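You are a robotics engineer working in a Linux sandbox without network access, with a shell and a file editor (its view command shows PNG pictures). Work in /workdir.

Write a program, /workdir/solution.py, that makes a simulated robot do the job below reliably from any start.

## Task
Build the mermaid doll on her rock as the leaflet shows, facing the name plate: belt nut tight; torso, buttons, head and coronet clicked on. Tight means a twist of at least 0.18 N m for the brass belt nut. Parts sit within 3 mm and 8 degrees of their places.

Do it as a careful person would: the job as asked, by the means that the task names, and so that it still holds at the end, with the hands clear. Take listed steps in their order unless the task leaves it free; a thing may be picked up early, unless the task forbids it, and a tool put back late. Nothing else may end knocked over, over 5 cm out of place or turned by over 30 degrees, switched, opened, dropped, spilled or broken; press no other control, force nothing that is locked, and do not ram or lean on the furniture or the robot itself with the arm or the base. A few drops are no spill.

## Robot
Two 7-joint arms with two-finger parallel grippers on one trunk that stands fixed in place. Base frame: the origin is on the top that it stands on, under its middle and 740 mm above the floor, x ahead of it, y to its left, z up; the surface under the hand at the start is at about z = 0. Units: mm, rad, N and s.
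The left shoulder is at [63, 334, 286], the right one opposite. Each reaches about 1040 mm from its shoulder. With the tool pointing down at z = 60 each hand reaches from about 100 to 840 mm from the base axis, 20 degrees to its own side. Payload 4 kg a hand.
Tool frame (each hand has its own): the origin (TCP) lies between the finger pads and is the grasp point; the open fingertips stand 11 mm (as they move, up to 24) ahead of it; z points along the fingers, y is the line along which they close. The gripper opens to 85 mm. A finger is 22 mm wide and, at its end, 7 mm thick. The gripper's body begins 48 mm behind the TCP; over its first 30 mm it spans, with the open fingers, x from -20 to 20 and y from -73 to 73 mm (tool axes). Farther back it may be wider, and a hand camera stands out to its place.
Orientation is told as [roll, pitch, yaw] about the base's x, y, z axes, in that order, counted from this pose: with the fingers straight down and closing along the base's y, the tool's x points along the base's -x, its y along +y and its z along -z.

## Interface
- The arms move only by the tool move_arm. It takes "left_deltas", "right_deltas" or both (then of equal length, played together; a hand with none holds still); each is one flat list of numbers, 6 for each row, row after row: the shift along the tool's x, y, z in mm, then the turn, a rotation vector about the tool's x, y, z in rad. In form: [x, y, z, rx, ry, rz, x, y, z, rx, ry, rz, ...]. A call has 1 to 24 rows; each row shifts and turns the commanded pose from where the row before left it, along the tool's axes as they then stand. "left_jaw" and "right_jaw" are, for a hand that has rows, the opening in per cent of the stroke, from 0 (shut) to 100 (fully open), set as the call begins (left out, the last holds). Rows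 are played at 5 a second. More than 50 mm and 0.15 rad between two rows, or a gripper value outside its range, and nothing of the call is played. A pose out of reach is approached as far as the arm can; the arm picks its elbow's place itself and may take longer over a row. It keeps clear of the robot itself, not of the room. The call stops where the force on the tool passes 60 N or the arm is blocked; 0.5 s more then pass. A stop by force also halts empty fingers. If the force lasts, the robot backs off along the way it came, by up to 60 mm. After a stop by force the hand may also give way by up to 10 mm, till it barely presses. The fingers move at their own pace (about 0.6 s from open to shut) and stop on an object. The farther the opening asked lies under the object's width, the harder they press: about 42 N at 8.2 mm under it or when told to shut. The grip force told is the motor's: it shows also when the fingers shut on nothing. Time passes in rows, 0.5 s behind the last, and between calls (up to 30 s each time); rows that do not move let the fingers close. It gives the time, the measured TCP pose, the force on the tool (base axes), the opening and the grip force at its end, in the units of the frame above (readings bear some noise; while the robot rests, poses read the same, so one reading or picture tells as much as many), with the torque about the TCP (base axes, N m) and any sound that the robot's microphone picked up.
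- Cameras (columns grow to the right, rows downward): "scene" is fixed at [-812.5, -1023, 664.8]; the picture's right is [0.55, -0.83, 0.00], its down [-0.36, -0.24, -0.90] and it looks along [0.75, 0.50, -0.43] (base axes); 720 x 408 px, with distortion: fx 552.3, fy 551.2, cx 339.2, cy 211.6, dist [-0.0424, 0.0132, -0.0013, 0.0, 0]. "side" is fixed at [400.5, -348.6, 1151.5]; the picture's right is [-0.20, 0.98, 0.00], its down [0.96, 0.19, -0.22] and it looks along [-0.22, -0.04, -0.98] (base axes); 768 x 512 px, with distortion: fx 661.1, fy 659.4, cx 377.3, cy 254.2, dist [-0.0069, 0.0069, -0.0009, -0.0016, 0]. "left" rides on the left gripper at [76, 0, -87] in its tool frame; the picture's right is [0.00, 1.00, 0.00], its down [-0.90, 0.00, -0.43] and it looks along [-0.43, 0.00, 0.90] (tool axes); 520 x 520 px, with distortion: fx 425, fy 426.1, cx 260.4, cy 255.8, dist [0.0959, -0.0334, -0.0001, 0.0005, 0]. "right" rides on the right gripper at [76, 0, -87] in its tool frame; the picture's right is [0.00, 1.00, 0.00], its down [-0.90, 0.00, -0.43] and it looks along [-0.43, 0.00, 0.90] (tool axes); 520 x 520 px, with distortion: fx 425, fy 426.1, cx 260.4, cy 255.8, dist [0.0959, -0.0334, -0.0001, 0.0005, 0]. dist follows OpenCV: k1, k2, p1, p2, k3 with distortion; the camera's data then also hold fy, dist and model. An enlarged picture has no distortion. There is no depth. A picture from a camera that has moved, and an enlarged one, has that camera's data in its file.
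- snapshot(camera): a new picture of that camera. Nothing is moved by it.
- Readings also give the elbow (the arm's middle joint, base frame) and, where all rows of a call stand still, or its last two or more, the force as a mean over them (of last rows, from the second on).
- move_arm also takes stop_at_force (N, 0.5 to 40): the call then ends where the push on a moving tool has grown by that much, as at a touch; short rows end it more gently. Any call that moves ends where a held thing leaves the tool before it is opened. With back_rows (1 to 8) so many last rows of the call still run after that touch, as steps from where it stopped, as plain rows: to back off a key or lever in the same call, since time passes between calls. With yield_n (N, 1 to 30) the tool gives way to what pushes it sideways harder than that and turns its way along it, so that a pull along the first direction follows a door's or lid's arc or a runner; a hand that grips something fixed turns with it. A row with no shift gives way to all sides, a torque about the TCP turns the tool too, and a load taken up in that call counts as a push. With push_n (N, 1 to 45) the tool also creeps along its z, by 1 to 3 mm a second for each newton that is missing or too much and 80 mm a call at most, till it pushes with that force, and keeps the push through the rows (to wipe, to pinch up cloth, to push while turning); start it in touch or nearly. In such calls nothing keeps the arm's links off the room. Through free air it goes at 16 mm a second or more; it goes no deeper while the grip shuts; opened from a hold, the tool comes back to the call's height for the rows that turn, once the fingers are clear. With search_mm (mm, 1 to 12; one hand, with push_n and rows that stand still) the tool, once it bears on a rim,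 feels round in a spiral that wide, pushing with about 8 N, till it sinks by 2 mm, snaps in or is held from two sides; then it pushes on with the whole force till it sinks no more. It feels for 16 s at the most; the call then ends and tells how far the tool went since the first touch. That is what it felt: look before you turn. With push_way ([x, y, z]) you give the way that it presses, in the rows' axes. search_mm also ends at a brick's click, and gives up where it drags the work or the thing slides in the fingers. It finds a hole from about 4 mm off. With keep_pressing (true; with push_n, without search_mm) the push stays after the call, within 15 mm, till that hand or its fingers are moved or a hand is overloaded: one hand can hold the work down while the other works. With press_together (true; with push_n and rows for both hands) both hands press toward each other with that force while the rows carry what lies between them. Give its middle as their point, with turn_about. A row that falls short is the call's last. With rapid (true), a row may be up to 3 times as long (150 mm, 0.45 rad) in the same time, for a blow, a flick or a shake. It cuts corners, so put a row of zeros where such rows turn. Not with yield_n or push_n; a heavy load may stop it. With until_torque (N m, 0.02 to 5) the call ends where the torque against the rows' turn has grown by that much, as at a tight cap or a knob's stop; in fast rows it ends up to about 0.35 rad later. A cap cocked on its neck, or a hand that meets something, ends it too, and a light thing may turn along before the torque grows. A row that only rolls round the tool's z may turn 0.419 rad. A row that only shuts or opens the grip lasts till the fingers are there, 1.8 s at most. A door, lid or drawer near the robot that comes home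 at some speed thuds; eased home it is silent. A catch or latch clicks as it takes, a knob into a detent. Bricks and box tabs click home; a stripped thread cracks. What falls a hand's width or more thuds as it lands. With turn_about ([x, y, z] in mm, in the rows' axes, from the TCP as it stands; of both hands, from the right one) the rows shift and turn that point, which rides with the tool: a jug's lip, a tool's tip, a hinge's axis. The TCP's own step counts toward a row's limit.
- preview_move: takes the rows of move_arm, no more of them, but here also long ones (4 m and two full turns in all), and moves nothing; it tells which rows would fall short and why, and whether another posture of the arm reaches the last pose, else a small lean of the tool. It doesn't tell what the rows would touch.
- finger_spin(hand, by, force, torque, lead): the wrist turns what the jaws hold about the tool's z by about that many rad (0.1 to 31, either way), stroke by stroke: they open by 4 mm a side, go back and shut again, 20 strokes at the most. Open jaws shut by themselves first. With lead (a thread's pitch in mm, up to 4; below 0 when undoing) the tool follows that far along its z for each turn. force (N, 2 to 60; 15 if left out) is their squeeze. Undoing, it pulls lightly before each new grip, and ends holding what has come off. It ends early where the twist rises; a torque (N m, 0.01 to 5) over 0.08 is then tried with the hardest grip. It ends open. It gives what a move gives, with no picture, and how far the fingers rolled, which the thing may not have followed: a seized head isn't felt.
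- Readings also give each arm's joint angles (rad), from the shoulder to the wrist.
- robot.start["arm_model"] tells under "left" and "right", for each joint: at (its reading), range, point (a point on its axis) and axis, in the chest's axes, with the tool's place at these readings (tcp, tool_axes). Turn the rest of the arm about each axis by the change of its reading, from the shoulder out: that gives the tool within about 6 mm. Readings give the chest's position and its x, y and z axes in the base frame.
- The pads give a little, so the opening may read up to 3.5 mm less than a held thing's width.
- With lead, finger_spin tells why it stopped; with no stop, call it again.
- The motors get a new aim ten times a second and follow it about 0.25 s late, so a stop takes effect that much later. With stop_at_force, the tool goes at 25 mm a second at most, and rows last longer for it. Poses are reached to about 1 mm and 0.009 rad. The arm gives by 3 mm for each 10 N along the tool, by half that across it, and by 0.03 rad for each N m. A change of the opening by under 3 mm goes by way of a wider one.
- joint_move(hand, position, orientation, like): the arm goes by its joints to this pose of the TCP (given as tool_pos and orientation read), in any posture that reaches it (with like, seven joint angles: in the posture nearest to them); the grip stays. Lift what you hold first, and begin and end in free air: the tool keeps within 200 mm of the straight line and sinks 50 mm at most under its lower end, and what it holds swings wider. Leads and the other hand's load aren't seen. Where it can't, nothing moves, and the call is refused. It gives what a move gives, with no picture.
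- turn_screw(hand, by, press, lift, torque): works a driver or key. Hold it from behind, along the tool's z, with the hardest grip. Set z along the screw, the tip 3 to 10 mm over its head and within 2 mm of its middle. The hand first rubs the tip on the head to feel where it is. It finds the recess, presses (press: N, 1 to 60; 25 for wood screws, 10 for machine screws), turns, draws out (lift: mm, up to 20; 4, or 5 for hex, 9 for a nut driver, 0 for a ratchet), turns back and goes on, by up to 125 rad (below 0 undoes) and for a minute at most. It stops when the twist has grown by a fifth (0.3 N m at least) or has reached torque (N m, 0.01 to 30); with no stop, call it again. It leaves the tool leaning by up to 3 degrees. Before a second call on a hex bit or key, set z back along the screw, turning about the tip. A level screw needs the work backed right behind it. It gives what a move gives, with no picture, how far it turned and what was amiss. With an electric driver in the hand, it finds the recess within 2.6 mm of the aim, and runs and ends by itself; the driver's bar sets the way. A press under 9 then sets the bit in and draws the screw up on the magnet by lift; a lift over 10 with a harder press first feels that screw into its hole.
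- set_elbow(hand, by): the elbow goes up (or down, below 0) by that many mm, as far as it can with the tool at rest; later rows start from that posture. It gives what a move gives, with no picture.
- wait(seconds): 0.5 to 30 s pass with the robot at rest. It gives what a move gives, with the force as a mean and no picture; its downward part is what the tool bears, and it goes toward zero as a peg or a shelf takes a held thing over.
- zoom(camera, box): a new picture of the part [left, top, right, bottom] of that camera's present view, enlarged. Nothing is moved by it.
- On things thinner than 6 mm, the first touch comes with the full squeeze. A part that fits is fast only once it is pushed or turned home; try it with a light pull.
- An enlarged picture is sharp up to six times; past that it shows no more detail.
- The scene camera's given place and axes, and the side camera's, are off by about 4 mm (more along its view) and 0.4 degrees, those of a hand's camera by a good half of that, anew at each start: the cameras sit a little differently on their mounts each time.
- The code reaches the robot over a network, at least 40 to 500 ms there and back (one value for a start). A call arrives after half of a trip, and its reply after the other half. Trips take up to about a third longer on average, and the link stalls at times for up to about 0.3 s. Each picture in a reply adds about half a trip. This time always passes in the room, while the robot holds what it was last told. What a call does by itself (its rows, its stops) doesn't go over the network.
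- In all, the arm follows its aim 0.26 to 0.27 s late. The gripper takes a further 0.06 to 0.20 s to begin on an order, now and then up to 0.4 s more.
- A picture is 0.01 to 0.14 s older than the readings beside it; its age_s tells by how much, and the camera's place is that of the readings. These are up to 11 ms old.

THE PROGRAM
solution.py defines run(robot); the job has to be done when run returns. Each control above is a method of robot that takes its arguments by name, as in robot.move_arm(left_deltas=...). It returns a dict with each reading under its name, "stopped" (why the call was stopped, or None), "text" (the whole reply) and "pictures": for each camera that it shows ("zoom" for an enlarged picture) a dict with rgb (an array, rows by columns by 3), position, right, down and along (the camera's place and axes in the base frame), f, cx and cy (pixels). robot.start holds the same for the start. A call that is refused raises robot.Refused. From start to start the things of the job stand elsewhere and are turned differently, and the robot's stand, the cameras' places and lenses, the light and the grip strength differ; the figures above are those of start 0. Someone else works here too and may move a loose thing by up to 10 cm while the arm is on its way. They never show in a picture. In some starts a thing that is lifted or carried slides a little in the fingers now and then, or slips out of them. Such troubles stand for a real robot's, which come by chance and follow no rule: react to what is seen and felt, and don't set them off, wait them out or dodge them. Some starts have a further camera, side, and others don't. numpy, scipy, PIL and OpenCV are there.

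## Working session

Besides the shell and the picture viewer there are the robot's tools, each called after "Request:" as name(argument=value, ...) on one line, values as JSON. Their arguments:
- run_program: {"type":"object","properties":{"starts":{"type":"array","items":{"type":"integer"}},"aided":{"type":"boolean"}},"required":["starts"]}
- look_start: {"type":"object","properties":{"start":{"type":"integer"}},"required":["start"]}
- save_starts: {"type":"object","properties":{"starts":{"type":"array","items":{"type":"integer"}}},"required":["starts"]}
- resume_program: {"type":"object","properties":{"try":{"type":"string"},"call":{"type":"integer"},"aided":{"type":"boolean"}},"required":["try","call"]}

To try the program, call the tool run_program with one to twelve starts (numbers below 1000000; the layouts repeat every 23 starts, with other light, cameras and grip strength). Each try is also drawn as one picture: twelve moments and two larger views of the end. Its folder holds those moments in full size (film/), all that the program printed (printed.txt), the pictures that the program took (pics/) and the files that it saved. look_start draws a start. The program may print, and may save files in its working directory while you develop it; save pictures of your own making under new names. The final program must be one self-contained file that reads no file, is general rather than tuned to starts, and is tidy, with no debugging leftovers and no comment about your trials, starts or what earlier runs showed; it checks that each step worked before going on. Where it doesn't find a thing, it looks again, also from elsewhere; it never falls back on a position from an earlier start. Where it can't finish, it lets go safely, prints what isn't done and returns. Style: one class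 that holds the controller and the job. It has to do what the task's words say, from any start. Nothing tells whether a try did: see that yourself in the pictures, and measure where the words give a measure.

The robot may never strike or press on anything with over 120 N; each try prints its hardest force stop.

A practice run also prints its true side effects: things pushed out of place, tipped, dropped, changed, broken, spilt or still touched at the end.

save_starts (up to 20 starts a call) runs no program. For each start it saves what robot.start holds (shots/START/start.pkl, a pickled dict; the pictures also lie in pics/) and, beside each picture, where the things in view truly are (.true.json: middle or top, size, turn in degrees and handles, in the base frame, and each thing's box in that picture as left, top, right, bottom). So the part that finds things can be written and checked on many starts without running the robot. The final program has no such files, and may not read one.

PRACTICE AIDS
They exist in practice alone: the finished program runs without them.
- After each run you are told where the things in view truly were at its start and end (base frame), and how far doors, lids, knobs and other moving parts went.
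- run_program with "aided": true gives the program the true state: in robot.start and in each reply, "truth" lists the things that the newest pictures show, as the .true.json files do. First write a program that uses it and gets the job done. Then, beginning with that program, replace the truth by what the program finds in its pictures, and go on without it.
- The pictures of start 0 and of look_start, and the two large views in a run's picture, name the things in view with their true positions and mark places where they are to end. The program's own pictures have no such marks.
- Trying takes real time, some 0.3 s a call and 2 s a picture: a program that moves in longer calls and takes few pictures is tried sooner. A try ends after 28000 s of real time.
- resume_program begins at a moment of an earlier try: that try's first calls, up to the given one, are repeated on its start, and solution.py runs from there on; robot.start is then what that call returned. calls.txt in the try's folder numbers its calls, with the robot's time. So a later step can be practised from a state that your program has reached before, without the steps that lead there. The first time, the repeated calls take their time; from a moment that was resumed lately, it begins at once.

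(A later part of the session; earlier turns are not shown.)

```bash
cd /workdir; wc -l src/*.py; cat src/00_head.py src/01_robot.py src/02_colours.py src/03_shapes.py src/04_parts.py src/05_class.py
```

```text
   18 src/00_head.py
    9 src/01_robot.py
   10 src/02_colours.py
   62 src/03_shapes.py
   34 src/04_parts.py
   22 src/05_class.py
  103 src/10_geometry.py
  176 src/20_fit.py
   92 src/30_room.py
  149 src/40_moves.py
   58 src/50_plan.py
  733 total
"""Builds the mermaid doll on her rock.

Lengths are in mm and angles in degrees, except where the robot's own calls want radians. Every thing has a frame
with its origin at the foot of its hole or rod, z up and -y toward the name plate. Poses are 4 x 4 arrays.
"""
import itertools
from collections import namedtuple

import cv2
import numpy as np
from scipy.spatial import ConvexHull
from scipy.spatial.transform import Rotation

_LEVEL = (np.arange(240) + 0.5) / 120 - 1
_TURN = np.arange(240) * np.pi * (3 - 5 ** 0.5)
BALL = 1.01 * np.c_[np.sqrt(1 - _LEVEL ** 2) * np.cos(_TURN), np.sqrt(1 - _LEVEL ** 2) * np.sin(_TURN), _LEVEL]
UP = np.array([0.0, 0.0, 1.0])

HANDS = ("left", "right")
SHOULDER = {"left": np.array([60.0, 330.0, 286.0]), "right": np.array([60.0, -330.0, 286.0])}
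UPPER_ARM, FOREARM, WRIST = 420.8, 314.3, 309.5
POINTING_DOWN = np.diag([-1.0, 1.0, -1.0, 1.0])
STROKE = 85.0
# The hand camera in the tool's frame, and its lens.
CAMERA = np.array([[0, -0.9028, -0.4301, 75.7], [1, 0, 0, 0], [0, -0.4301, 0.9028, -86.7], [0, 0, 0, 1]])
PICTURE = 520

# Hue (degrees) and strength against the table's colour, and the spreads across and along the hue.
COLOURS = {
    "red": (32, 0.41, 0.04, 0.08), "weed": (141, 0.30, 0.04, 0.07), "orange": (53, 0.33, 0.03, 0.06),
    "brass": (70, 0.31, 0.03, 0.07), "teal": (-143, 0.30, 0.05, 0.06), "purple": (-70, 0.24, 0.045, 0.055),
    "yellow": (77, 0.32, 0.03, 0.06), "white": (-106, 0.0, 0.02, 0.03), "pink": (-27, 0.14, 0.05, 0.035),
    "green": (146, 0.21, 0.035, 0.045), "blue": (-108, 0.34, 0.045, 0.07), "button": (46, 0.37, 0.03, 0.06),
    "wood": (60, 0.14, 0.02, 0.03), "silver": (-104, 0.02, 0.025, 0.04), "skin": (-108, 0.095, 0.025, 0.03),
    "yarn": (37, 0.60, 0.05, 0.11), "stone": (-110, 0.04, 0.03, 0.04), "dark": (-110, 0.05, 0.08, 0.1),
}

# Convex pieces by colour. A lathe is x, y, depth to width, and pairs of radius and height; a tube is a row of
# x, y, z and radius. A piece whose colour is not listed above takes room and hides others, but isn't looked for.
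_ARM = [("skin", "lathe", 0, 0, 1, [7.2, 0, 8.2, 2, 8.2, 8.1, 7, 10.1]),
        ("skin", "tube", [-11.8, 0, 2.7, 5.4, -15.7, 0.6, -13, 5.5, -17.7, -0.5, -28.7, 4.9, -17.3, -8.3, -36.6, 4.5,
                          -16.1, -19.4, -43, 3.6]),
        ("skin", "egg", -15, -27.4, -46.5, 3.1, 7.6, 5.4, 0),
        ("fingers", "prism", -57, -45, [-16, -30, -13, -30, -12, -43, -16, -43])]
SHAPES = {
    "rock": [("brass", "lathe", 0, 0, 1, [2.9, 27.8, 2.9, 151.2, 2, 153.2]),
             ("brass", "lathe", 0, 0, 1, [2, 153, 2, 174.3, 1.3, 176]),
             ("brass", "mirror", "lathe", 69.6, -29.8, 1, [1.9, 27.8, 1.9, 36.7, 1.3, 37.9]),
             ("brass", "mirror", "lathe", 71.6, 21.9, 1, [1.9, 27.8, 1.9, 36.7, 1.3, 37.9]),
             ("plate", "box", -24.6, 24.6, -86.5, -82, 7, 19),
             ("boulder", "lathe", 0, 0, 0.76, [109, 0, 110, 15, 100, 27.8])],
    "tray": [("wood", "box", -108.4, 98, -127.5, 118, 0, 8),
             ("post", "box", -39, -30, 85, 94, 8, 76), ("post", "box", 20, 29, 85, 94, 8, 76),
             ("post", "lathe", 62.7, 0, 1, [5.5, 8, 5.5, 73]), ("post", "lathe", 62.7, 0, 1, [2.3, 73, 2.3, 85]),
             ("post", "lathe", -34.6, 89.5, 1, [3, 76, 3, 88]), ("post", "lathe", 24.4, 89.5, 1, [3, 76, 3, 88])],
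    "urchin": [("white", "lathe", 0, 0, 1, [9.8, 0, 14.4, 3.2, 15, 9.3, 13.1, 14.9, 9.3, 18.1, 4, 19])],
    "starfish": [("orange", "lathe", 0, 0, 1, [8.7, 0, 9.5, 4.8, 8.6, 9.8, 5.8, 14]),
                 ("orange", "round", 5, "tube", [8.5, 0, 6.1, 5.4, 18.5, 0, 3, 2.5])],
    "seaweed": [("weed", "lathe", 0, 0, 1, [10.4, 0, 10.4, 8.8, 7.1, 13.9]),
                ("weed", "tube", [2.2, 1.1, 14.2, 1.8, 7.5, 2.4, 30.7, 3.4, 5.8, 1.3, 41.3, 3.6, 4.7, 1.6, 51.9, 2.9,
                                  8.5, 2.5, 67.2, 1.6]),
                ("weed", "tube", [-1, 2, 13.9, 2.6, -6.7, 4.9, 27.8, 3.9, -3.4, 3.4, 42.8, 3.1, -6.5, 5.9, 55.4, 1.5]),
                ("weed", "tube", [-1.1, -1.8, 14.1, 1.8, -1.3, -6.6, 26.5, 4, -3, -5.5, 37.1, 2.5, -2, -8.5, 46.5, 1.5])],
    "coral": [("red", "lathe", 0, 0, 1, [10.4, 0, 10.4, 8.8, 7.2, 13.8]),
              ("red", "tube", [0, 0, 14.6, 4.6, 1.4, 0, 29.5, 3.8, 0, 0, 43.9, 3.2, -2, 0, 57, 2.9]),
              ("red", "tube", [1.2, 0, 25.7, 2.9, 8.5, 0, 32, 2.5, 10.9, 0, 42.1, 2.2]),
              ("red", "tube", [0.6, 0.6, 42, 2.7, 4.7, 7.1, 48.9, 2.6, 5.9, 9.1, 59.1, 2.2]),
              ("red", "tube", [-1.2, 1.5, 30.9, 2.5, -4.3, 7.3, 37.1, 2.5, -5.5, 9.4, 47.1, 2.2]),
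              ("red", "tube", [-0.7, -1.4, 36.9, 3, -4.3, -7.5, 41.9, 2.3, -5.3, -9.5, 52.1, 2.2])],
    "fin": [("pink", "lathe", 0, 0, 1, [10.9, 0, 12.9, 2.7, 12.8, 8.9, 10.3, 12]),
            ("pink", "egg", 0, -16.6, 5.8, 10.4, 11, 5.8, 0),
            ("pink", "mirror", "egg", 20.8, -41.6, 5.3, 30.3, 15.1, 5.1, -60)],
    "purple": [("purple", "lathe", 0, 0, 1, [11.1, 0, 14.9, 9.5, 16.4, 20.8, 13.7, 24])],
    "blue": [("blue", "lathe", 0, 0, 1, [14.2, 0, 19, 9.7, 20.9, 20.6, 18.5, 24])],
    "teal": [("teal", "lathe", 0, 0, 1, [18.9, 0, 23.2, 10, 24.8, 20.5, 22.3, 24])],
    "green": [("green", "lathe", 0, 0, 1, [23.1, 0, 26.2, 9.9, 26.8, 20.6, 24.3, 24])],
    "frill": [("yellow", "lathe", 0, 0, 1, [27.8, 0, 27.4, 4, 25.2, 10])],
    "nut": [("brass", "lathe", 0, 0, 1, [13, 0, 14.1, 0.9, 14, 10, 12.6, 12])],
    "torso": [("skin", "lathe", 0, 0, 0.8, [13.7, 0, 15, 8.3, 17.4, 30.9, 18.1, 41.2, 17.8, 49.6, 8.8, 54.6]),
              ("skin", "lathe", 0, 0, 1, [7.5, 54, 7.2, 63]),
              ("skin", "mirror", "box", 15, 32.3, -5.7, 5.7, 37.2, 42),
              ("brass", "mirror", "box", 25.5, 30.1, -2.3, 2.3, 42, 58.9),
              ("wood", "lathe", 0, 0, 1, [3.8, 62, 3.8, 76.7, 3.2, 78.6]),
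              ("purple", "mirror", "egg", 9.4, -12.8, 34.7, 7.2, 2.3, 5.3, 17.7)],
    "right arm": _ARM,
    "left arm": [(colour, "flip", *entry) for colour, *entry in _ARM],
    "button": [("button", "lathe", 0, 0, 1, [7.6, 0, 7.9, 0.7, 8, 7.4, 6.4, 8.9, 3, 10.3])],
    "necklace": [("silver", "lathe", 0, 0, 1, [9.8, 0, 11, 1.2, 11.4, 5.9, 10.4, 7]),
                 ("white", "round", 12, "tube", [11.3, 0, 3.7, 2.5])],
    "head": [("skin", "lathe", 0, 0, 1, [10, 0, 15.3, 5.8, 19.5, 15.4, 20.3, 26.3, 19.3, 34.9, 15.3, 42.3, 5, 45]),
             ("skin", "egg", 0, -19.6, 20.2, 1.9, 2.1, 2.7, 0),
             ("brass", "lathe", 0, 0, 1, [2.3, 44, 2.3, 58.8, 1.6, 60.4])],
    "wig": [("yarn", "lathe", 0, 0, 1, [22.7, -8.7, 19.3, -2.5, 15.3, 0.9, 4, 2]),
            ("yarn", "mirror", "arc", -5, 45, 2, [15.3, 0, 23, -8.1, 28, -20, 26.9, -37.2, 23, -37.5, 21, -14]),
            ("yarn", "arc", 45, 135, 4, [16.5, 0, 23.2, -8.3, 28.1, -21.4, 27.5, -53.4, 23, -54.6, 21, -14])],
    "coronet": [("chrome", "lathe", 0, 0, 1, [9, 0, 9.5, 12]), ("silver", "lathe", 0, 0, 1, [10.2, 11.8, 9.3, 13.1]),
                ("white", "round", 8, "tube", [8.5, 0, 13.8, 1.7])],
}

# host and place: where the part ends; peg: how far it slides on; grip and width: where the fingers take it;
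# closing: the ways they may close (0 is along its y; none: any); period: its turn that shows no change (0: round).
Part = namedtuple("Part", "shape host place peg grip width closing period click")
ALONG_X, ALONG_Y = (90, 270), (0, 180)
OFF_THE_NOSE = tuple(turn for turn in range(0, 360, 15) if 30 <= turn % 180 <= 150)
PARTS = {
    "urchin": Part("urchin", "rock", (69.6, -29.8, 27.8), 10, (0, 8), 30, (), 0, False),
    "starfish": Part("starfish", "rock", (-69.6, -29.8, 27.8), 10, (3, 3), 40, ALONG_Y, 72, False),
    "seaweed": Part("seaweed", "rock", (71.6, 21.9, 27.8), 10, (0, 6), 21, (), 360, False),
    "coral": Part("coral", "rock", (-71.6, 21.9, 27.8), 10, (0, 6), 21, (), 360, False),
    "fin": Part("fin", "rock", (0, 0, 27.8), 149, (0, 6), 26, ALONG_X, 360, False),
    "purple tail section": Part("purple", "rock", (0, 0, 39.8), 137, (0, 19), 33, (), 0, False),
    "blue tail section": Part("blue", "rock", (0, 0, 63.8), 113, (0, 19), 42, (), 0, False),
    "teal tail section": Part("teal", "rock", (0, 0, 87.8), 89, (0, 19), 50, (), 0, False),
    "green tail section": Part("green", "rock", (0, 0, 111.8), 65, (0, 19), 54, (), 0, False),
    "frill": Part("frill", "rock", (0, 0, 135.8), 41, (0, 5), 56, (), 0, False),
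    "nut": Part("nut", "rock", (0, 0, 145.8), 31, (0, 6), 28, (), 0, False),
    "torso": Part("torso", "rock", (0, 0, 157.8), 19, (0, 42), 29, ALONG_Y, 360, True),
    "right arm": Part("right arm", "torso", (-27.8, 0, 42), 17, (-3, 5), 16, ALONG_Y, 360, False),
    "left arm": Part("left arm", "torso", (27.8, 0, 42), 17, (3, 5), 16, ALONG_Y, 360, False),
    "right button": Part("button", "torso", (-27.8, 0, 52), 7, (0, 5), 16, (), 0, True),
    "left button": Part("button", "torso", (27.8, 0, 52), 7, (0, 5), 16, (), 0, True),
    "necklace": Part("necklace", "torso", (0, 0, 55), 24, (0, 3), 27, (), 0, False),
    "head": Part("head", "torso", (0, 0, 63), 16, (0, 25), 41, OFF_THE_NOSE, 360, True),
    "wig": Part("wig", "head", (0, 0, 45), 16, (0, -19), 56, ALONG_X, 360, False),
    "coronet": Part("coronet", "head", (0, 0, 47), 14, (0, 7), 19, (), 0, True),
}
# Where the parts that come on the tray lie in its frame.
ON_TRAY = {
    "torso": (-66.5, 0, 8), "head": (0, 0, 8), "wig": (62.7, 0, 75), "right arm": (-34.6, 89.5, 76),
    "left arm": (24.4, 89.5, 76), "right button": (-82, -84.6, 8), "left button": (-42.8, -84.6, 8),
    "necklace": (10.2, -84.6, 8), "coronet": (62.7, -84.6, 8),
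}


class Setback(Exception):
    """A step did not go as planned."""


class MermaidBuilder:
    """The controller of both arms and the job."""

    def __init__(self, robot):
        self.robot = robot
        self.readings = dict(robot.start)
        self.shapes = {name: self.shape(entries) for name, entries in SHAPES.items()}
        self.shapes.update({name: self.shapes[part.shape] for name, part in PARTS.items()})
        self.clouds = {name: self.cloud(pieces) for name, pieces in self.shapes.items()}
        self.poses = {}
        self.fitted = []
        self.aim = {hand: self.tool(hand) for hand in HANDS}
        self.load = dict.fromkeys(HANDS)
        self.mount = {hand: np.eye(4) for hand in HANDS}
        self.white = {}
        self.calibrated = set()
```

```bash
cd /workdir; cat src/10_geometry.py src/20_fit.py
```

```text
    # ------------------------------------------------------------------ geometry

    @staticmethod
    def frame(x=0.0, y=0.0, z=0.0, yaw=0.0, pitch=0.0, roll=0.0):
        """A 4 x 4 pose from a place (mm) and turns (degrees)."""
        (ca, cb, cc), (sa, sb, sc) = (of(np.radians([yaw, pitch, roll])) for of in (np.cos, np.sin))
        return np.array([[ca * cb, ca * sb * sc - sa * cc, ca * sb * cc + sa * sc, x],
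                         [sa * cb, sa * sb * sc + ca * cc, sa * sb * cc - ca * sc, y],
                         [-sb, cb * sc, cb * cc, z], [0, 0, 0, 1]])

    @staticmethod
    def twist(step):
        """A 4 x 4 pose from a shift and a rotation vector."""
        pose = np.eye(4)
        pose[:3, :3] = Rotation.from_rotvec(step[3:]).as_matrix()
        pose[:3, 3] = step[:3]
        return pose

    @staticmethod
    def untwist(pose):
        return np.r_[pose[:3, 3], Rotation.from_matrix(pose[:3, :3]).as_rotvec()]

    @staticmethod
    def carry(pose, points):
        return np.asarray(points, float) @ pose[:3, :3].T + pose[:3, 3]

    @staticmethod
    def shifted(pose, by):
        pose = pose.copy()
        pose[:3, 3] += by
        return pose

    @staticmethod
    def yaw_of(pose):
        return float(np.degrees(np.arctan2(pose[1, 0] - pose[0, 1], pose[0, 0] + pose[1, 1])))

    @staticmethod
    def lean_of(pose):
        return float(np.degrees(np.arccos(np.clip(pose[2, 2], -1, 1))))

    @staticmethod
    def wrap(angle, period=360.0):
        return (angle + period / 2) % period - period / 2

    @classmethod
    def solid(cls, kind, *size):
        """The corner points of the convex pieces that one entry of a shape stands for."""
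        if kind == "lathe":
            x, y, depth, profile = size
            radius, height = np.reshape(profile, (-1, 2)).T
            turn = np.linspace(0, 2 * np.pi, 40 if radius.max() > 6 else 16, endpoint=False)
            return [np.stack([x + np.outer(radius, np.cos(turn)), y + depth * np.outer(radius, np.sin(turn)),
                              np.outer(height, turn * 0 + 1)], -1).reshape(-1, 3)]
        if kind == "arc":
            first, last, count, profile = size
            radius, height = np.reshape(profile, (-1, 2)).T
            turns = np.radians(np.linspace(first, last, count + 1))
            return [np.stack([np.outer(radius, np.cos(turn)), np.outer(radius, np.sin(turn)),
                              np.outer(height, turn * 0 + 1)], -1).reshape(-1, 3)
                    for turn in np.linspace(turns[:-1], turns[1:], 4).T]
        if kind == "box":
            return [np.array(list(itertools.product(size[0:2], size[2:4], size[4:6])), float)]
        if kind == "prism":
            rim = np.reshape(size[2], (-1, 2))
            return [np.vstack([np.c_[rim, np.full(len(rim), z)] for z in size[:2]])]
        if kind == "egg":
            return [cls.carry(cls.frame(*size[:3], size[6]), BALL * size[3:6])]
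        if kind == "tube":
            balls = [node[:3] + BALL[::3] * node[3] for node in np.reshape(size[0], (-1, 4))]
            return [np.vstack(pair) for pair in zip(balls, balls[1:])] or balls
        if kind == "round":
            count = size[0]
            return [cls.carry(cls.frame(yaw=360 * k / count), piece)
                    for k in range(count) for piece in cls.solid(*size[1:])]
        sides = {"mirror": (1, -1), "flip": (-1,)}[kind]
        return [piece * [side, 1, 1] for side in sides for piece in cls.solid(*size)]

    @classmethod
    def shape(cls, entries):
        """Convex pieces with their colours, bounding planes and bounding spheres."""
        pieces = []
        for colour, *entry in entries:
            for points in cls.solid(*entry):
                middle = (points.min(0) + points.max(0)) / 2
                pieces.append(dict(colour=colour, points=points, middle=middle,
                                   radius=np.linalg.norm(points - middle, axis=1).max(),
                                   planes=np.unique(ConvexHull(points).equations.round(4), axis=0)))
        return pieces

    @staticmethod
    def cloud(pieces):
        """Points about 3 mm apart on a shape's surface, and sparser on broad pieces."""
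        found = []
        for piece in pieces:
            points = piece["points"]
            pitch = 3.0 if np.median(np.ptp(points, axis=0)) < 80 else 8.0
            corners = points[ConvexHull(points).simplices]
            count = int(np.ceil(np.linalg.norm(corners - np.roll(corners, 1, 1), axis=-1).max() / pitch))
            shares = np.array([(a, b, count - a - b) for a in range(count + 1) for b in range(count + 1 - a)]) / count
            dense = np.vstack([points, np.einsum("sk,tkd->tsd", shares, corners).reshape(-1, 3)])
            found.append(dense[np.unique(np.round(dense / pitch), axis=0, return_index=True)[1]])
        return np.vstack(found)

    # ------------------------------------------------------------------ fitting shapes to pictures

    def project(self, view, points):
        seen = self.carry(view["inverse"], points)
        return seen[..., :2] / np.maximum(seen[..., 2:], 1.0) * view["f"] + view["centre"]

    @staticmethod
    def rays(view, pixels):
        """Directions in the base frame, scaled so that their factor is the depth."""
        flat = (np.asarray(pixels, float) - view["centre"]) / view["f"]
        return np.concatenate([flat, np.ones_like(flat[..., :1])], -1) @ view["pose"][:3, :3].T

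    def on_level(self, view, pixels, height):
        rays, eye = self.rays(view, pixels), view["pose"][:3, 3]
        return eye + rays * (height - eye[2]) / np.minimum(rays[..., 2:], -1e-3)

    def first_hits(self, view, pixels, things):
        """For each pixel the depth, the thing's number and the colour of what it shows."""
        rays = self.rays(view, pixels)
        depth = np.full(len(rays), np.inf)
        number = np.full(len(rays), -1)
        colour = np.full(len(rays), "", dtype="U12")
        square = (rays ** 2).sum(1)
        for k, (pieces, pose) in enumerate(things):
            eye = (view["pose"][:3, 3] - pose[:3, 3]) @ pose[:3, :3]
            ways = rays @ pose[:3, :3]
            for piece in pieces:
                to = piece["middle"] - eye
                near = np.flatnonzero(to @ to - (ways @ to) ** 2 / square < piece["radius"] ** 2)
                if not len(near):
                    continue
                planes = piece["planes"]
                slope = ways[near] @ planes[:, :3].T
                cut = -(planes[:, :3] @ eye + planes[:, 3]) / np.where(np.abs(slope) < 1e-9, 1e-9, slope)
                enter = np.where(slope < 0, cut, 0).max(1)
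                hit = (enter < np.where(slope < 0, np.inf, cut).min(1)) & (enter < depth[near])
                depth[near[hit]], number[near[hit]], colour[near[hit]] = enter[hit], k, piece["colour"]
        return depth, number, colour

    def outline(self, view, pieces, pose, others=()):
        """Visible outline points of a shape: places on it, pixels, outward normals and colours."""
        scale = view["f"] / max(self.carry(view["inverse"] @ pose, pieces[0]["middle"])[2], 30)
        step = max(2.0, 0.7 * scale)
        found = []
        for k, piece in enumerate(pieces):
            if piece["colour"] not in COLOURS:
                continue
            pixels = self.project(view, self.carry(pose, piece["points"]))
            first = cv2.convexHull(pixels.astype(np.float32), returnPoints=False).ravel()
            second = np.roll(first, -1)
            edge = pixels[second] - pixels[first]
            length = np.linalg.norm(edge, axis=1) + 1e-9
            ends = np.cumsum(length)
            along = np.arange(step / 2, min(ends[-1], 4000), step)
            i = np.searchsorted(ends, along)
            share = (1 - (ends[i] - along) / length[i])[:, None]
            found.append((piece["points"][first[i]] * (1 - share) + piece["points"][second[i]] * share,
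                          edge[i, ::-1] * [1, -1] / length[i, None], np.full(len(i), piece["colour"], dtype="U12"),
                          np.c_[np.full(len(i), k), first[i], second[i], share]))
        points, normals, colours, source = (np.concatenate(column) for column in zip(*found))
        placed = self.carry(pose, points)
        pixels, depth = self.project(view, placed), self.carry(view["inverse"], placed)[:, 2]
        keep = ((pixels > 4) & (pixels < np.array(view["rgb"].shape[1::-1]) - 5)).all(1) & (depth > 20)
        things = [(pieces, pose), *others, *view["hand"]]
        for offset in (0.3, 0.9, -0.3):
            i = np.flatnonzero(keep)
            hit, number, colour = self.first_hits(view, pixels[i] + normals[i] * offset * max(scale, 2.5), things)
            if offset > 0:
                keep[i] = (number < 0) | ((colour != colours[i]) & (hit > depth[i] - 0.5))
            else:
                keep[i] = (number < 0) | ((number == 0) & (colour == colours[i]))
        return dict(points=points[keep], pixels=pixels[keep], normals=normals[keep], colours=colours[keep],
                    source=source[keep], scale=scale)

    @staticmethod
    def chroma(rgb):
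        """Two shade-free colour coordinates; the table is at their origin."""
        red, green, blue = np.moveaxis(rgb, -1, 0)
        return np.stack([red - green, (red + green - 2 * blue) / 3 ** 0.5], -1) / (rgb.sum(-1) + 0.06)[..., None]

    @staticmethod
    def mismatch(chroma, colour):
        """How far colours lie from a named one, in units of its spread."""
        hue, strength, across, along = COLOURS[colour]
        cos, sin = np.cos(np.radians(hue)), np.sin(np.radians(hue))
        return np.hypot((chroma[..., 0] * cos + chroma[..., 1] * sin - strength) / along,
                        (chroma[..., 1] * cos - chroma[..., 0] * sin) / across)

    def edges(self, view, line, reach):
        """Edges across an outline within a reach (mm): their offsets (pixels) and weights."""
        pitch = max(0.5, reach * line["scale"] / 18)
        blur = round(max(0.7, min(0.6 * pitch, 3.0)) * 2) / 2
        if blur not in view["blurred"]:
            view["blurred"][blur] = cv2.GaussianBlur(view["rgb"], (0, 0), blur)
        side = int(np.ceil(max(2.5, 0.3 * line["scale"]) / pitch))
        offsets = np.arange(-18 - side, 19 + side) * pitch
        grid = (line["pixels"][:, None] + line["normals"][:, None] * offsets[:, None]).astype(np.float32)
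        rgb = cv2.remap(view["blurred"][blur], grid[..., 0], grid[..., 1], cv2.INTER_LINEAR,
                        borderMode=cv2.BORDER_REPLICATE)
        slope = np.linalg.norm(np.gradient(rgb, axis=1), axis=-1)
        left, middle, right = (slope[:, side + k:side + k + 37] for k in (-1, 0, 1))
        where = offsets[side:-side] + pitch * np.clip(
            0.5 * (right - left) / np.maximum(2 * middle - left - right, 1e-9), -0.5, 0.5)
        inner, outer = rgb[:, :37], rgb[:, 2 * side:]
        contrast = np.linalg.norm(inner - outer, axis=-1) / (np.linalg.norm(inner + outer, axis=-1) / 2 + 0.15)
        weight = ((middle >= left) & (middle > right)) * contrast ** 2 / (contrast ** 2 + 0.1 ** 2)
        chroma = self.chroma(rgb)
        for colour in set(line["colours"]):
            rows = line["colours"] == colour
            off = self.mismatch(chroma[rows], colour)
            gain = 1 / (1 + np.exp(np.clip(2.5 - 2.0 * (off[:, 2 * side:] - off[:, :37]), -20, 20)))
            weight[rows] *= (0.15 + 0.85 * gain) / (1 + (off[:, :37] / 3) ** 4)
        return where, weight

    def fit(self, views, pieces, pose, spread, reach=3.0, others=(), axes=None):
        """Move a shape until its outline lies on the edges in the views.

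        spread is how far (mm, degrees) it may shift and turn along the axes, which are its own unless given.
        Returns the pose, the share of its outline that found an edge, and the covariance along those axes."""
        axes = pose if axes is None else axes
        body = np.linalg.inv(axes) @ pose
        spread = np.maximum(np.array(spread, float) * np.repeat([1, np.pi / 180], 3), 1e-5)
        prior, state = np.diag(spread ** -2.0), np.zeros(6)
        score, normal = 0.0, prior
        for span in (reach, reach / 2, reach / 4 + 0.3, 0.8, 0.8)[0 if reach > 1.6 else 1:]:
            here = axes @ self.twist(state)
            rows, offsets, weights, noise = [], [], [], []
            for view in views:
                line = self.outline(view, pieces, here @ body, others)
                if len(line["points"]) < 4:
                    continue
                where, weight = self.edges(view, line, span)
                local = self.carry(body, line["points"])
                seen = self.carry(view["inverse"] @ here, local)
                pull = np.c_[line["normals"], -(line["normals"] * seen[:, :2]).sum(1) / seen[:, 2]]
                pull = (pull * view["f"] / seen[:, 2:] / line["scale"]) @ (view["inverse"] @ here)[:3, :3]
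                rows.append(np.c_[pull @ (np.linalg.inv(here) @ axes)[:3, :3], np.cross(local, pull)])
                offsets.append(where / line["scale"])
                weights.append(weight)
                noise.append(np.full(len(where), np.hypot(0.2, 0.5 / line["scale"])))
            if not rows:
                return pose, 0.0, np.linalg.inv(prior)
            rows, offsets, weights, noise = (np.concatenate(a) for a in (rows, offsets, weights, noise))
            step = np.zeros(6)
            for width in np.array([0.6, 0.5, 0.4, 0.3, 0.25, 0.2]) * span:
                sigma = np.maximum(width, noise)
                belief = weights * np.exp(-0.5 * ((offsets - (rows @ step)[:, None]) / sigma[:, None]) ** 2)
                total = belief.sum(1)
                trust = total / (total + 0.25) / sigma ** 2 / 6
                normal = (rows.T * trust) @ rows + prior
                aim = (belief * offsets).sum(1) / (total + 1e-9)
                step = np.linalg.solve(normal, rows.T @ (trust * aim) - prior @ state)
            state += step
            miss = (offsets - (rows @ step)[:, None]) / (1.5 * noise[:, None])
            score = float((weights * np.exp(-0.5 * miss ** 2)).max(1).sum() / (len(rows) + 5))
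        return axes @ self.twist(state) @ body, score, np.linalg.inv(normal)

    def make_view(self, picture, pose, white, hand=()):
        """A picture without distortion and with the table's colour as grey, and its camera."""
        rgb, centre = picture["rgb"], np.array([picture["cx"], picture["cy"]])
        if "dist" in picture:
            given = np.array([[picture["f"], 0, centre[0]], [0, picture["fy"], centre[1]], [0, 0, 1]])
            plain = np.array([[picture["f"], 0, centre[0]], [0, picture["f"], centre[1]], [0, 0, 1]])
            grid = cv2.initUndistortRectifyMap(given, np.array(picture["dist"], float), None, plain,
                                               rgb.shape[1::-1], cv2.CV_32FC1)
            rgb = cv2.remap(rgb, *grid, cv2.INTER_CUBIC, borderMode=cv2.BORDER_REPLICATE)
        return dict(rgb=(rgb / white).astype(np.float32), f=picture["f"], centre=centre, pose=pose,
                    inverse=np.linalg.inv(pose), hand=list(hand), blurred={})

    @staticmethod
    def camera_pose(picture):
        pose = np.eye(4)
        pose[:3, :3] = Rotation.from_matrix(np.c_[picture["right"], picture["down"], picture["along"]]).as_matrix()
        pose[:3, 3] = picture["position"]
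        return pose
```

```bash
cd /workdir; cat src/30_room.py src/40_moves.py src/50_plan.py
```

```text
    # ------------------------------------------------------------------ the arm's reach and the room it needs

    def posture(self, hand, pose):
        """Joint angles (radians) with the elbow up, or None where the pose is out of easy reach."""
        reach = pose[:3, 3] - WRIST * pose[:3, 2] - SHOULDER[hand]
        length, out = np.linalg.norm(reach), np.hypot(*reach[:2])
        if not 262 < length < 718 or out < 120:
            return None
        bend = np.arccos((length ** 2 - UPPER_ARM ** 2 - FOREARM ** 2) / (2 * UPPER_ARM * FOREARM))
        swing = np.arctan2(reach[1], reach[0])
        lift = np.arctan2(out, reach[2]) - np.arctan2(FOREARM * np.sin(bend), UPPER_ARM + FOREARM * np.cos(bend))
        rest = self.frame(yaw=np.degrees(swing), pitch=np.degrees(lift + bend))[:3, :3].T @ pose[:3, :3] * [-1, -1, 1]
        if abs(rest[1, 2]) < 0.03:
            wrist = 0.0, np.arctan2(rest[0, 2], rest[2, 2]), np.arctan2(-rest[1, 0], rest[1, 1])
        else:
            wrist = -np.arctan2(rest[1, 2], rest[0, 2]), np.arccos(rest[2, 2]), -np.arctan2(rest[2, 1], -rest[2, 0])
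        if abs(swing) > 2.6 or abs(wrist[0]) > 2.0 or abs(wrist[1]) > 1.97 or abs(wrist[2]) > 2.9:
            return None
        angles = np.array([swing, lift, 0, bend, *wrist])
        return angles * ([-1, 1, -1, 1, -1, 1, -1] if hand == "left" else 1)

    def chain(self, hand, angles):
        """The elbow's place and the tool's pose at these joint angles."""
        q = np.degrees(angles) * ([-1, 1, -1, 1, -1, 1, -1] if hand == "left" else 1)
        elbow = self.frame(*SHOULDER[hand], q[0], q[1]) @ self.frame(0, 0, UPPER_ARM, -q[2], q[3])
        return elbow[:3, 3], elbow @ self.frame(0, 0, FOREARM, -q[4], q[5]) @ self.frame(0, 0, WRIST, 180 - q[6])

    @staticmethod
    def fingertip(opening):
        """How far the fingertips stand ahead of the TCP."""
        return np.sqrt(57.15 ** 2 - (opening / 2 - 5.5) ** 2) - 32.55

    def hand_boxes(self, opening):
        """The +y half of the hand as boxes in the tool's frame: pad, finger, links, palm, plug, camera."""
        tip, half = self.fingertip(opening), opening / 2
        return np.array([
            [-11, 11, half, half + 7, tip - 38, tip], [-9, 9, half + 7, half + 14, tip - 38, tip - 5],
            [-19, 19, half + 1, half + 33, tip - 56, tip - 37], [-20, 20, 0.6 * half + 2, half + 40, -60, tip - 56],
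            [-20, 20, 0, 30, -95, -48], [-20, 20, 0, 73, -95, -60], [-56, -37, 0, 18, -120, -81],
            [63, 96, 0, 14, -117, -81], [36, 70, 0, 5, -126, -100], [30, 78, 0, 45, -160, -135]])

    def hand_gap(self, pose, opening, points):
        """The least distance of points from the hand and the wrist."""
        local = (points - pose[:3, 3]) @ pose[:3, :3]
        out = np.hypot(local[:, 0], local[:, 1])
        near = (out < 130) & (local[:, 2] < 55)
        local, out = local[near], out[near]
        if not len(local):
            return 30.0
        local[:, 1] = np.abs(local[:, 1])
        boxes = self.hand_boxes(opening)
        beyond = np.maximum(boxes[:, ::2] - local[:, None], local[:, None] - boxes[:, 1::2])
        gap = (np.linalg.norm(np.maximum(beyond, 0), axis=-1) + np.minimum(beyond.max(-1), 0)).min()
        for radius, first, last in ((38, -200, -92), (55, -370, -200)):
            along = np.maximum(np.maximum(first - local[:, 2], local[:, 2] - last), 0)
            gap = min(gap, np.hypot(np.maximum(out - radius, 0), along).min())
        return min(gap, 30.0)

    def hand_corners(self, pose, opening):
        half = np.array([corner for box in self.hand_boxes(opening) for corner in itertools.product(*box.reshape(3, 2))])
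        wrist = [(x, y, z) for x in (-45, 45) for y in (-45, 45) for z in (-200, -280, -360)]
        return self.carry(pose, np.vstack([half, half * [1, -1, 1], wrist]))

    def obstacles(self, *without):
        """Points on the known things that aren't in a hand."""
        held = [load[0] for load in self.load.values() if load]
        return np.vstack([np.zeros((0, 3))] + [self.carry(pose, self.clouds[name]) for name, pose in self.poses.items()
                                               if name not in without and name not in held])

    def room_gap(self, corners):
        """The least distance from the robot's columns, the leaflets and wall behind the rock, and the other kit."""
        gaps = [np.hypot(*(corners[:, :2] - shoulder[:2]).T) - 62 + np.maximum(corners[:, 2] - 400, 0)
                for shoulder in SHOULDER.values()]
        gaps.append(np.hypot(*corners[:, :2].T) - 72 + np.clip(corners[:, 2] - 150, 0, 25))
        if "rock" in self.poses:
            across, back, height = self.carry(np.linalg.inv(self.poses["rock"]), corners).T
            for foot, aside in ((212, np.abs(across) - 225), (160, across + 470)):
                gaps.append(np.maximum.reduce([0.87 * (foot + 0.56 * height - back), height - 275, aside]))
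            gaps += [np.maximum(across + 415, height - 35), 398 - back]
        return min(gap.min() for gap in gaps)

    def gap(self, hand, pose, opening, points):
        """The room to spare round a hand, or -1 where the arm can't hold that pose."""
        angles = self.posture(hand, pose)
        if angles is None:
            return -1.0
        corners = self.hand_corners(pose, opening)
        lowest = corners[:, 2].min() - 0.5
        if lowest < 0:
            return -1.0
        return min(self.room_gap(corners), self.hand_gap(pose, opening, points[points[:, 2] > lowest]))

    # ------------------------------------------------------------------ moving

    def call(self, control, **arguments):
        reply = getattr(self.robot, control)(**arguments)
        self.readings.update(reply)
        return reply

    def tool(self, hand):
        turn = Rotation.from_euler("xyz", self.readings[hand + "_orientation"]).as_rotvec()
        return self.twist(np.r_[self.readings[hand + "_tool_pos"], turn]) @ POINTING_DOWN

    def opening(self, hand):
        return float(np.clip(self.readings[hand + "_opening"], 0, STROKE))

    def force(self, hand):
        return np.array(self.readings[hand + "_wrist_force"], float)

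    def line(self, start, goal, step, turn=0.14):
        """Evenly spaced poses from start to goal, both included."""
        spin = self.untwist(np.linalg.inv(start) @ goal)[3:]
        shift = goal[:3, 3] - start[:3, 3]
        count = max(1, int(np.ceil(max(np.linalg.norm(shift) / step, np.linalg.norm(spin) / turn))))
        return [self.shifted(start @ self.twist(np.r_[0, 0, 0, spin * share]), shift * share)
                for share in np.linspace(0, 1, count + 1)]

    def move(self, hand, *goals, step=45.0, opening=None, rest=0, **options):
        """Go along straight lines through the goals; returns the robot's last reply."""
        poses = [self.aim[hand]]
        for goal in goals:
            poses += self.line(poses[-1], goal, step)[1:]
        rows = [self.untwist(np.linalg.inv(a) @ b) for a, b in zip(poses, poses[1:])] + [np.zeros(6)] * rest
        if opening is not None:
            options[hand + "_jaw"] = float(np.clip(100 * opening / STROKE, 0, 100))
        while True:
            reply = self.call("move_arm", **{hand + "_deltas": np.ravel(rows[:24]).tolist()}, **options)
            rows = rows[24:]
            if reply["stopped"] or not rows:
                break
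        own_way = reply["stopped"] or "push_n" in options or "yield_n" in options
        self.aim[hand] = self.tool(hand) if own_way else poses[-1]
        return reply

    def settle(self, hand, goal, within=0.7):
        """Correct what the arm has missed of a pose."""
        for _ in range(3):
            miss = self.untwist(np.linalg.inv(self.tool(hand)) @ goal)
            if np.linalg.norm(miss[:3]) < within and np.linalg.norm(miss[3:]) < 0.012:
                return
            self.aim[hand] = self.tool(hand)
            self.check(self.move(hand, goal, step=10, rest=1))

    def jaws(self, hand, opening):
        self.move(hand, opening=opening, rest=1)

    def is_free(self, hand, poses, opening, points, margin=12.0):
        """Whether the hand and its load keep clear of everything at these poses."""
        for pose in poses:
            if self.gap(hand, pose, opening, points) < margin:
                return False
            if self.load[hand]:
                name, held = self.load[hand]
                load = self.carry(pose @ held, self.clouds[name])
                inside = ((points > load.min(0) - margin) & (points < load.max(0) + margin)).all(1)
                if inside.any() or load[:, 2].min() < margin:
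                    return False
        angles = np.array([self.posture(hand, pose) for pose in poses])
        return len(poses) < 2 or np.abs(np.diff(angles, axis=0)).max() < 1.0

    def is_upright(self, hand):
        """Whether the arm stands near the elbow-up posture that the plans count on."""
        angles = self.posture(hand, self.tool(hand))
        now = np.array(self.readings[hand + "_joint angles"])
        return angles is not None and np.abs(angles - now).max() < 0.6

    def above(self, hand, pose, height, opening, points):
        """Free ways from a pose up to the travelling height, the straightest first."""
        inward = np.r_[SHOULDER[hand][:2] - (pose[:2, 3] - WRIST * pose[:2, 2]), 0]
        inward /= np.linalg.norm(inward)
        rise = UP * max(height - pose[2, 3], 0)
        for pull in (0, 80, -70, 170, 280, -140):
            for first in (0, 0.3, 0.7) if pull else (0,):
                way = [self.shifted(pose, rise * first), self.shifted(pose, rise + inward * pull)]
                poses = self.line(pose, way[0], 30)[1:] + self.line(*way, 30)[1:]
                if self.is_free(hand, poses, opening, points, 3.0):
                    yield way[0 if first else 1:]
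                    break

    def swing_is_free(self, hand, first, last, opening):
        """Whether the straight way between two postures keeps off the room."""
        poses = [self.chain(hand, angles)[1] for angles in np.linspace(first, last, 14)[1:]]
        return all(self.room_gap(self.hand_corners(pose, opening)) > 10 for pose in poses)

    def route(self, hand, goal, opening, points):
        """The ways up from where the hand is and from its goal, between whose ends the arm may swing."""
        start = self.aim[hand]
        hang = 30 + (-self.clouds[self.load[hand][0]][:, 2].min() if self.load[hand] else 0)
        height = max(points[:, 2].max(initial=0) + hang + 65, 290)
        for level in (height, height + 70):
            rises = list(self.above(hand, start, level, opening, points))
            for fall in self.above(hand, goal, level, opening, points):
                last = self.posture(hand, fall[-1])
                if not rises:
                    return [self.shifted(start, UP * max(level - start[2, 3], 0))], fall
                for rise in rises:
                    if self.swing_is_free(hand, self.posture(hand, rise[-1]), last, opening):
                        return rise, fall
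        raise Setback("there is no free way for the %s hand" % hand)

    def travel(self, hand, goal, opening=None):
        """Take a hand through free air: straight if that is clear, else by its joints, high over everything."""
        start, points = self.aim[hand], self.obstacles()
        wide = max(self.opening(hand), opening or 0)
        if self.is_upright(hand) and np.linalg.norm(self.untwist(np.linalg.inv(start) @ goal)[3:]) < 1.6:
            level = max(start[2, 3], goal[2, 3])
            for height in (None, level, level + 60, level + 130):
                way = [goal] if height is None else [self.shifted(end, UP * (height - end[2, 3]))
                                                     for end in (start, goal)] + [goal]
                poses = [pose for ends in zip([start] + way, way) for pose in self.line(*ends, 20)[1:]]
                if self.is_free(hand, poses, wide, points):
                    return self.arrive(hand, goal, self.move(hand, *way, opening=opening, rest=2))
        rise, fall = self.route(hand, goal, wide, points)
        if np.linalg.norm(rise[-1][:3, 3] - start[:3, 3]) > 5:
            self.check(self.move(hand, *rise))
        orientation = Rotation.from_matrix((fall[-1] @ POINTING_DOWN)[:3, :3]).as_euler("xyz")
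        try:
            self.check(self.call("joint_move", hand=hand, position=fall[-1][:3, 3].tolist(),
                                 orientation=orientation.tolist(), like=self.posture(hand, fall[-1]).tolist()))
        except self.robot.Refused as refusal:
            raise Setback("the %s arm can't swing there: %s" % (hand, refusal)) from refusal
        self.aim[hand] = fall[-1]
        return self.arrive(hand, goal, self.move(hand, *fall[-2::-1], goal, opening=opening, rest=2))

    def check(self, reply):
        if reply["stopped"]:
            raise Setback("a move was stopped: %s" % reply["stopped"])

    def arrive(self, hand, goal, reply):
        self.check(reply)
        miss = self.untwist(np.linalg.inv(self.tool(hand)) @ goal)
        if np.linalg.norm(miss[:3]) > 12 or np.linalg.norm(miss[3:]) > 0.06:
            raise Setback("the %s hand fell short" % hand)

    def park(self, hand):
        """Fold an arm away on its own side."""
        side = 1 if hand == "left" else -1
        goal = self.frame(*SHOULDER[hand][:2], 430, side * 105) @ self.frame(270, yaw=180) @ POINTING_DOWN
        if np.linalg.norm(self.tool(hand)[:3, 3] - goal[:3, 3]) > 30:
            self.travel(hand, goal)

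    # ------------------------------------------------------------------ choosing a grip

    def grip(self, name, closing, tilt):
        """The tool's pose in a part's frame; a tilt above 0 lowers the camera's side."""
        part = PARTS[name]
        sin, cos = np.sin(np.radians(abs(tilt))), np.cos(np.radians(tilt))
        floor = min(1.6, self.clouds[name][:, 2].min() + 1.6)
        corner = part.grip[1] - 11 * sin - 8 * cos
        cross = min(8 * sin / cos + max(floor - corner, 0) * sin, 5.5)
        tip = self.frame(part.grip[0], 0, max(corner, floor) + (11 - cross) * sin, closing, -tilt) @ POINTING_DOWN
        return tip @ self.frame(-np.sign(tilt) * cross, 0, -self.fingertip(part.width))

    def seat(self, name):
        """Where a part is to end."""
        part = PARTS[name]
        place = self.carry(self.poses[part.host], part.place)
        return self.frame(*place, self.yaw_of(self.poses["torso" if name.endswith("arm") else "rock"]))

    def awkwardness(self, hand, pose, opening, rise, points):
        """What it costs to come straight down to a pose from so far above it."""
        least = np.inf
        for height in np.linspace(0, rise, 2 + int(rise / 45)):
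            least = min(least, self.gap(hand, self.shifted(pose, UP * height), opening, points))
            if least < 2:
                return np.inf
        angles = np.abs(self.posture(hand, pose))
        strain = np.maximum([angles[6] - 2.4, angles[5] - 1.8, 0.3 - angles[5], angles[3] - 2.25, 0.7 - angles[3],
                             angles[4] - 1.1, angles[0] - 1.7], 0)
        return 60 / least + 25 * strain.sum()

    def choices(self, name, goal, peg, hands=HANDS, tilts=(0, -12, 12, -24, 24, -30, 34, -38, 39)):
        """Ways to take a part and bring it to a goal, the best first: cost, hand, grip and the part's end pose."""
        part, pose = PARTS[name], self.poses[name]
        points = self.obstacles(name)
        near = [points[np.linalg.norm(points[:, :2] - end[:2, 3], axis=1) < 330] for end in (pose, goal)]
        own = self.clouds[name][self.clouds[name][:, 2] > part.grip[1] + 12]
        closings = part.closing or range(0, 360, 15)
        spins = np.arange(0, 360, part.period or 15)
        found = []
        for hand, tilt in itertools.product(hands, tilts):
            base = 0.3 * abs(tilt) + (3 if tilt > 0 else 0) + (0 if hand in self.calibrated else 6)
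            if base > min([cost for cost, *_ in found], default=np.inf):
                continue
            ends = {}
            for closing, spin in itertools.product(closings, spins if part.period else [0]):
                grip = self.frame(yaw=spin) @ self.grip(name, closing, tilt)
                if self.hand_gap(self.grip(name, closing, tilt), part.width + 1, own) < 0:
                    continue
                take = self.awkwardness(hand, pose @ grip, part.width + 12, 70, near[0])
                for turn in spins if take < np.inf else ():
                    end = goal @ self.frame(yaw=turn)
                    key = (closing + spin + turn) % 360
                    if key not in ends:
                        ends[key] = self.awkwardness(hand, end @ grip, part.width + 8, peg + 40, near[1])
                    swing = abs(self.wrap(self.yaw_of(end) - self.yaw_of(pose)))
                    found.append((base + take + ends[key] + 0.02 * swing, hand, grip, end))
        return sorted((choice for choice in found if choice[0] < np.inf), key=lambda choice: choice[0])
```

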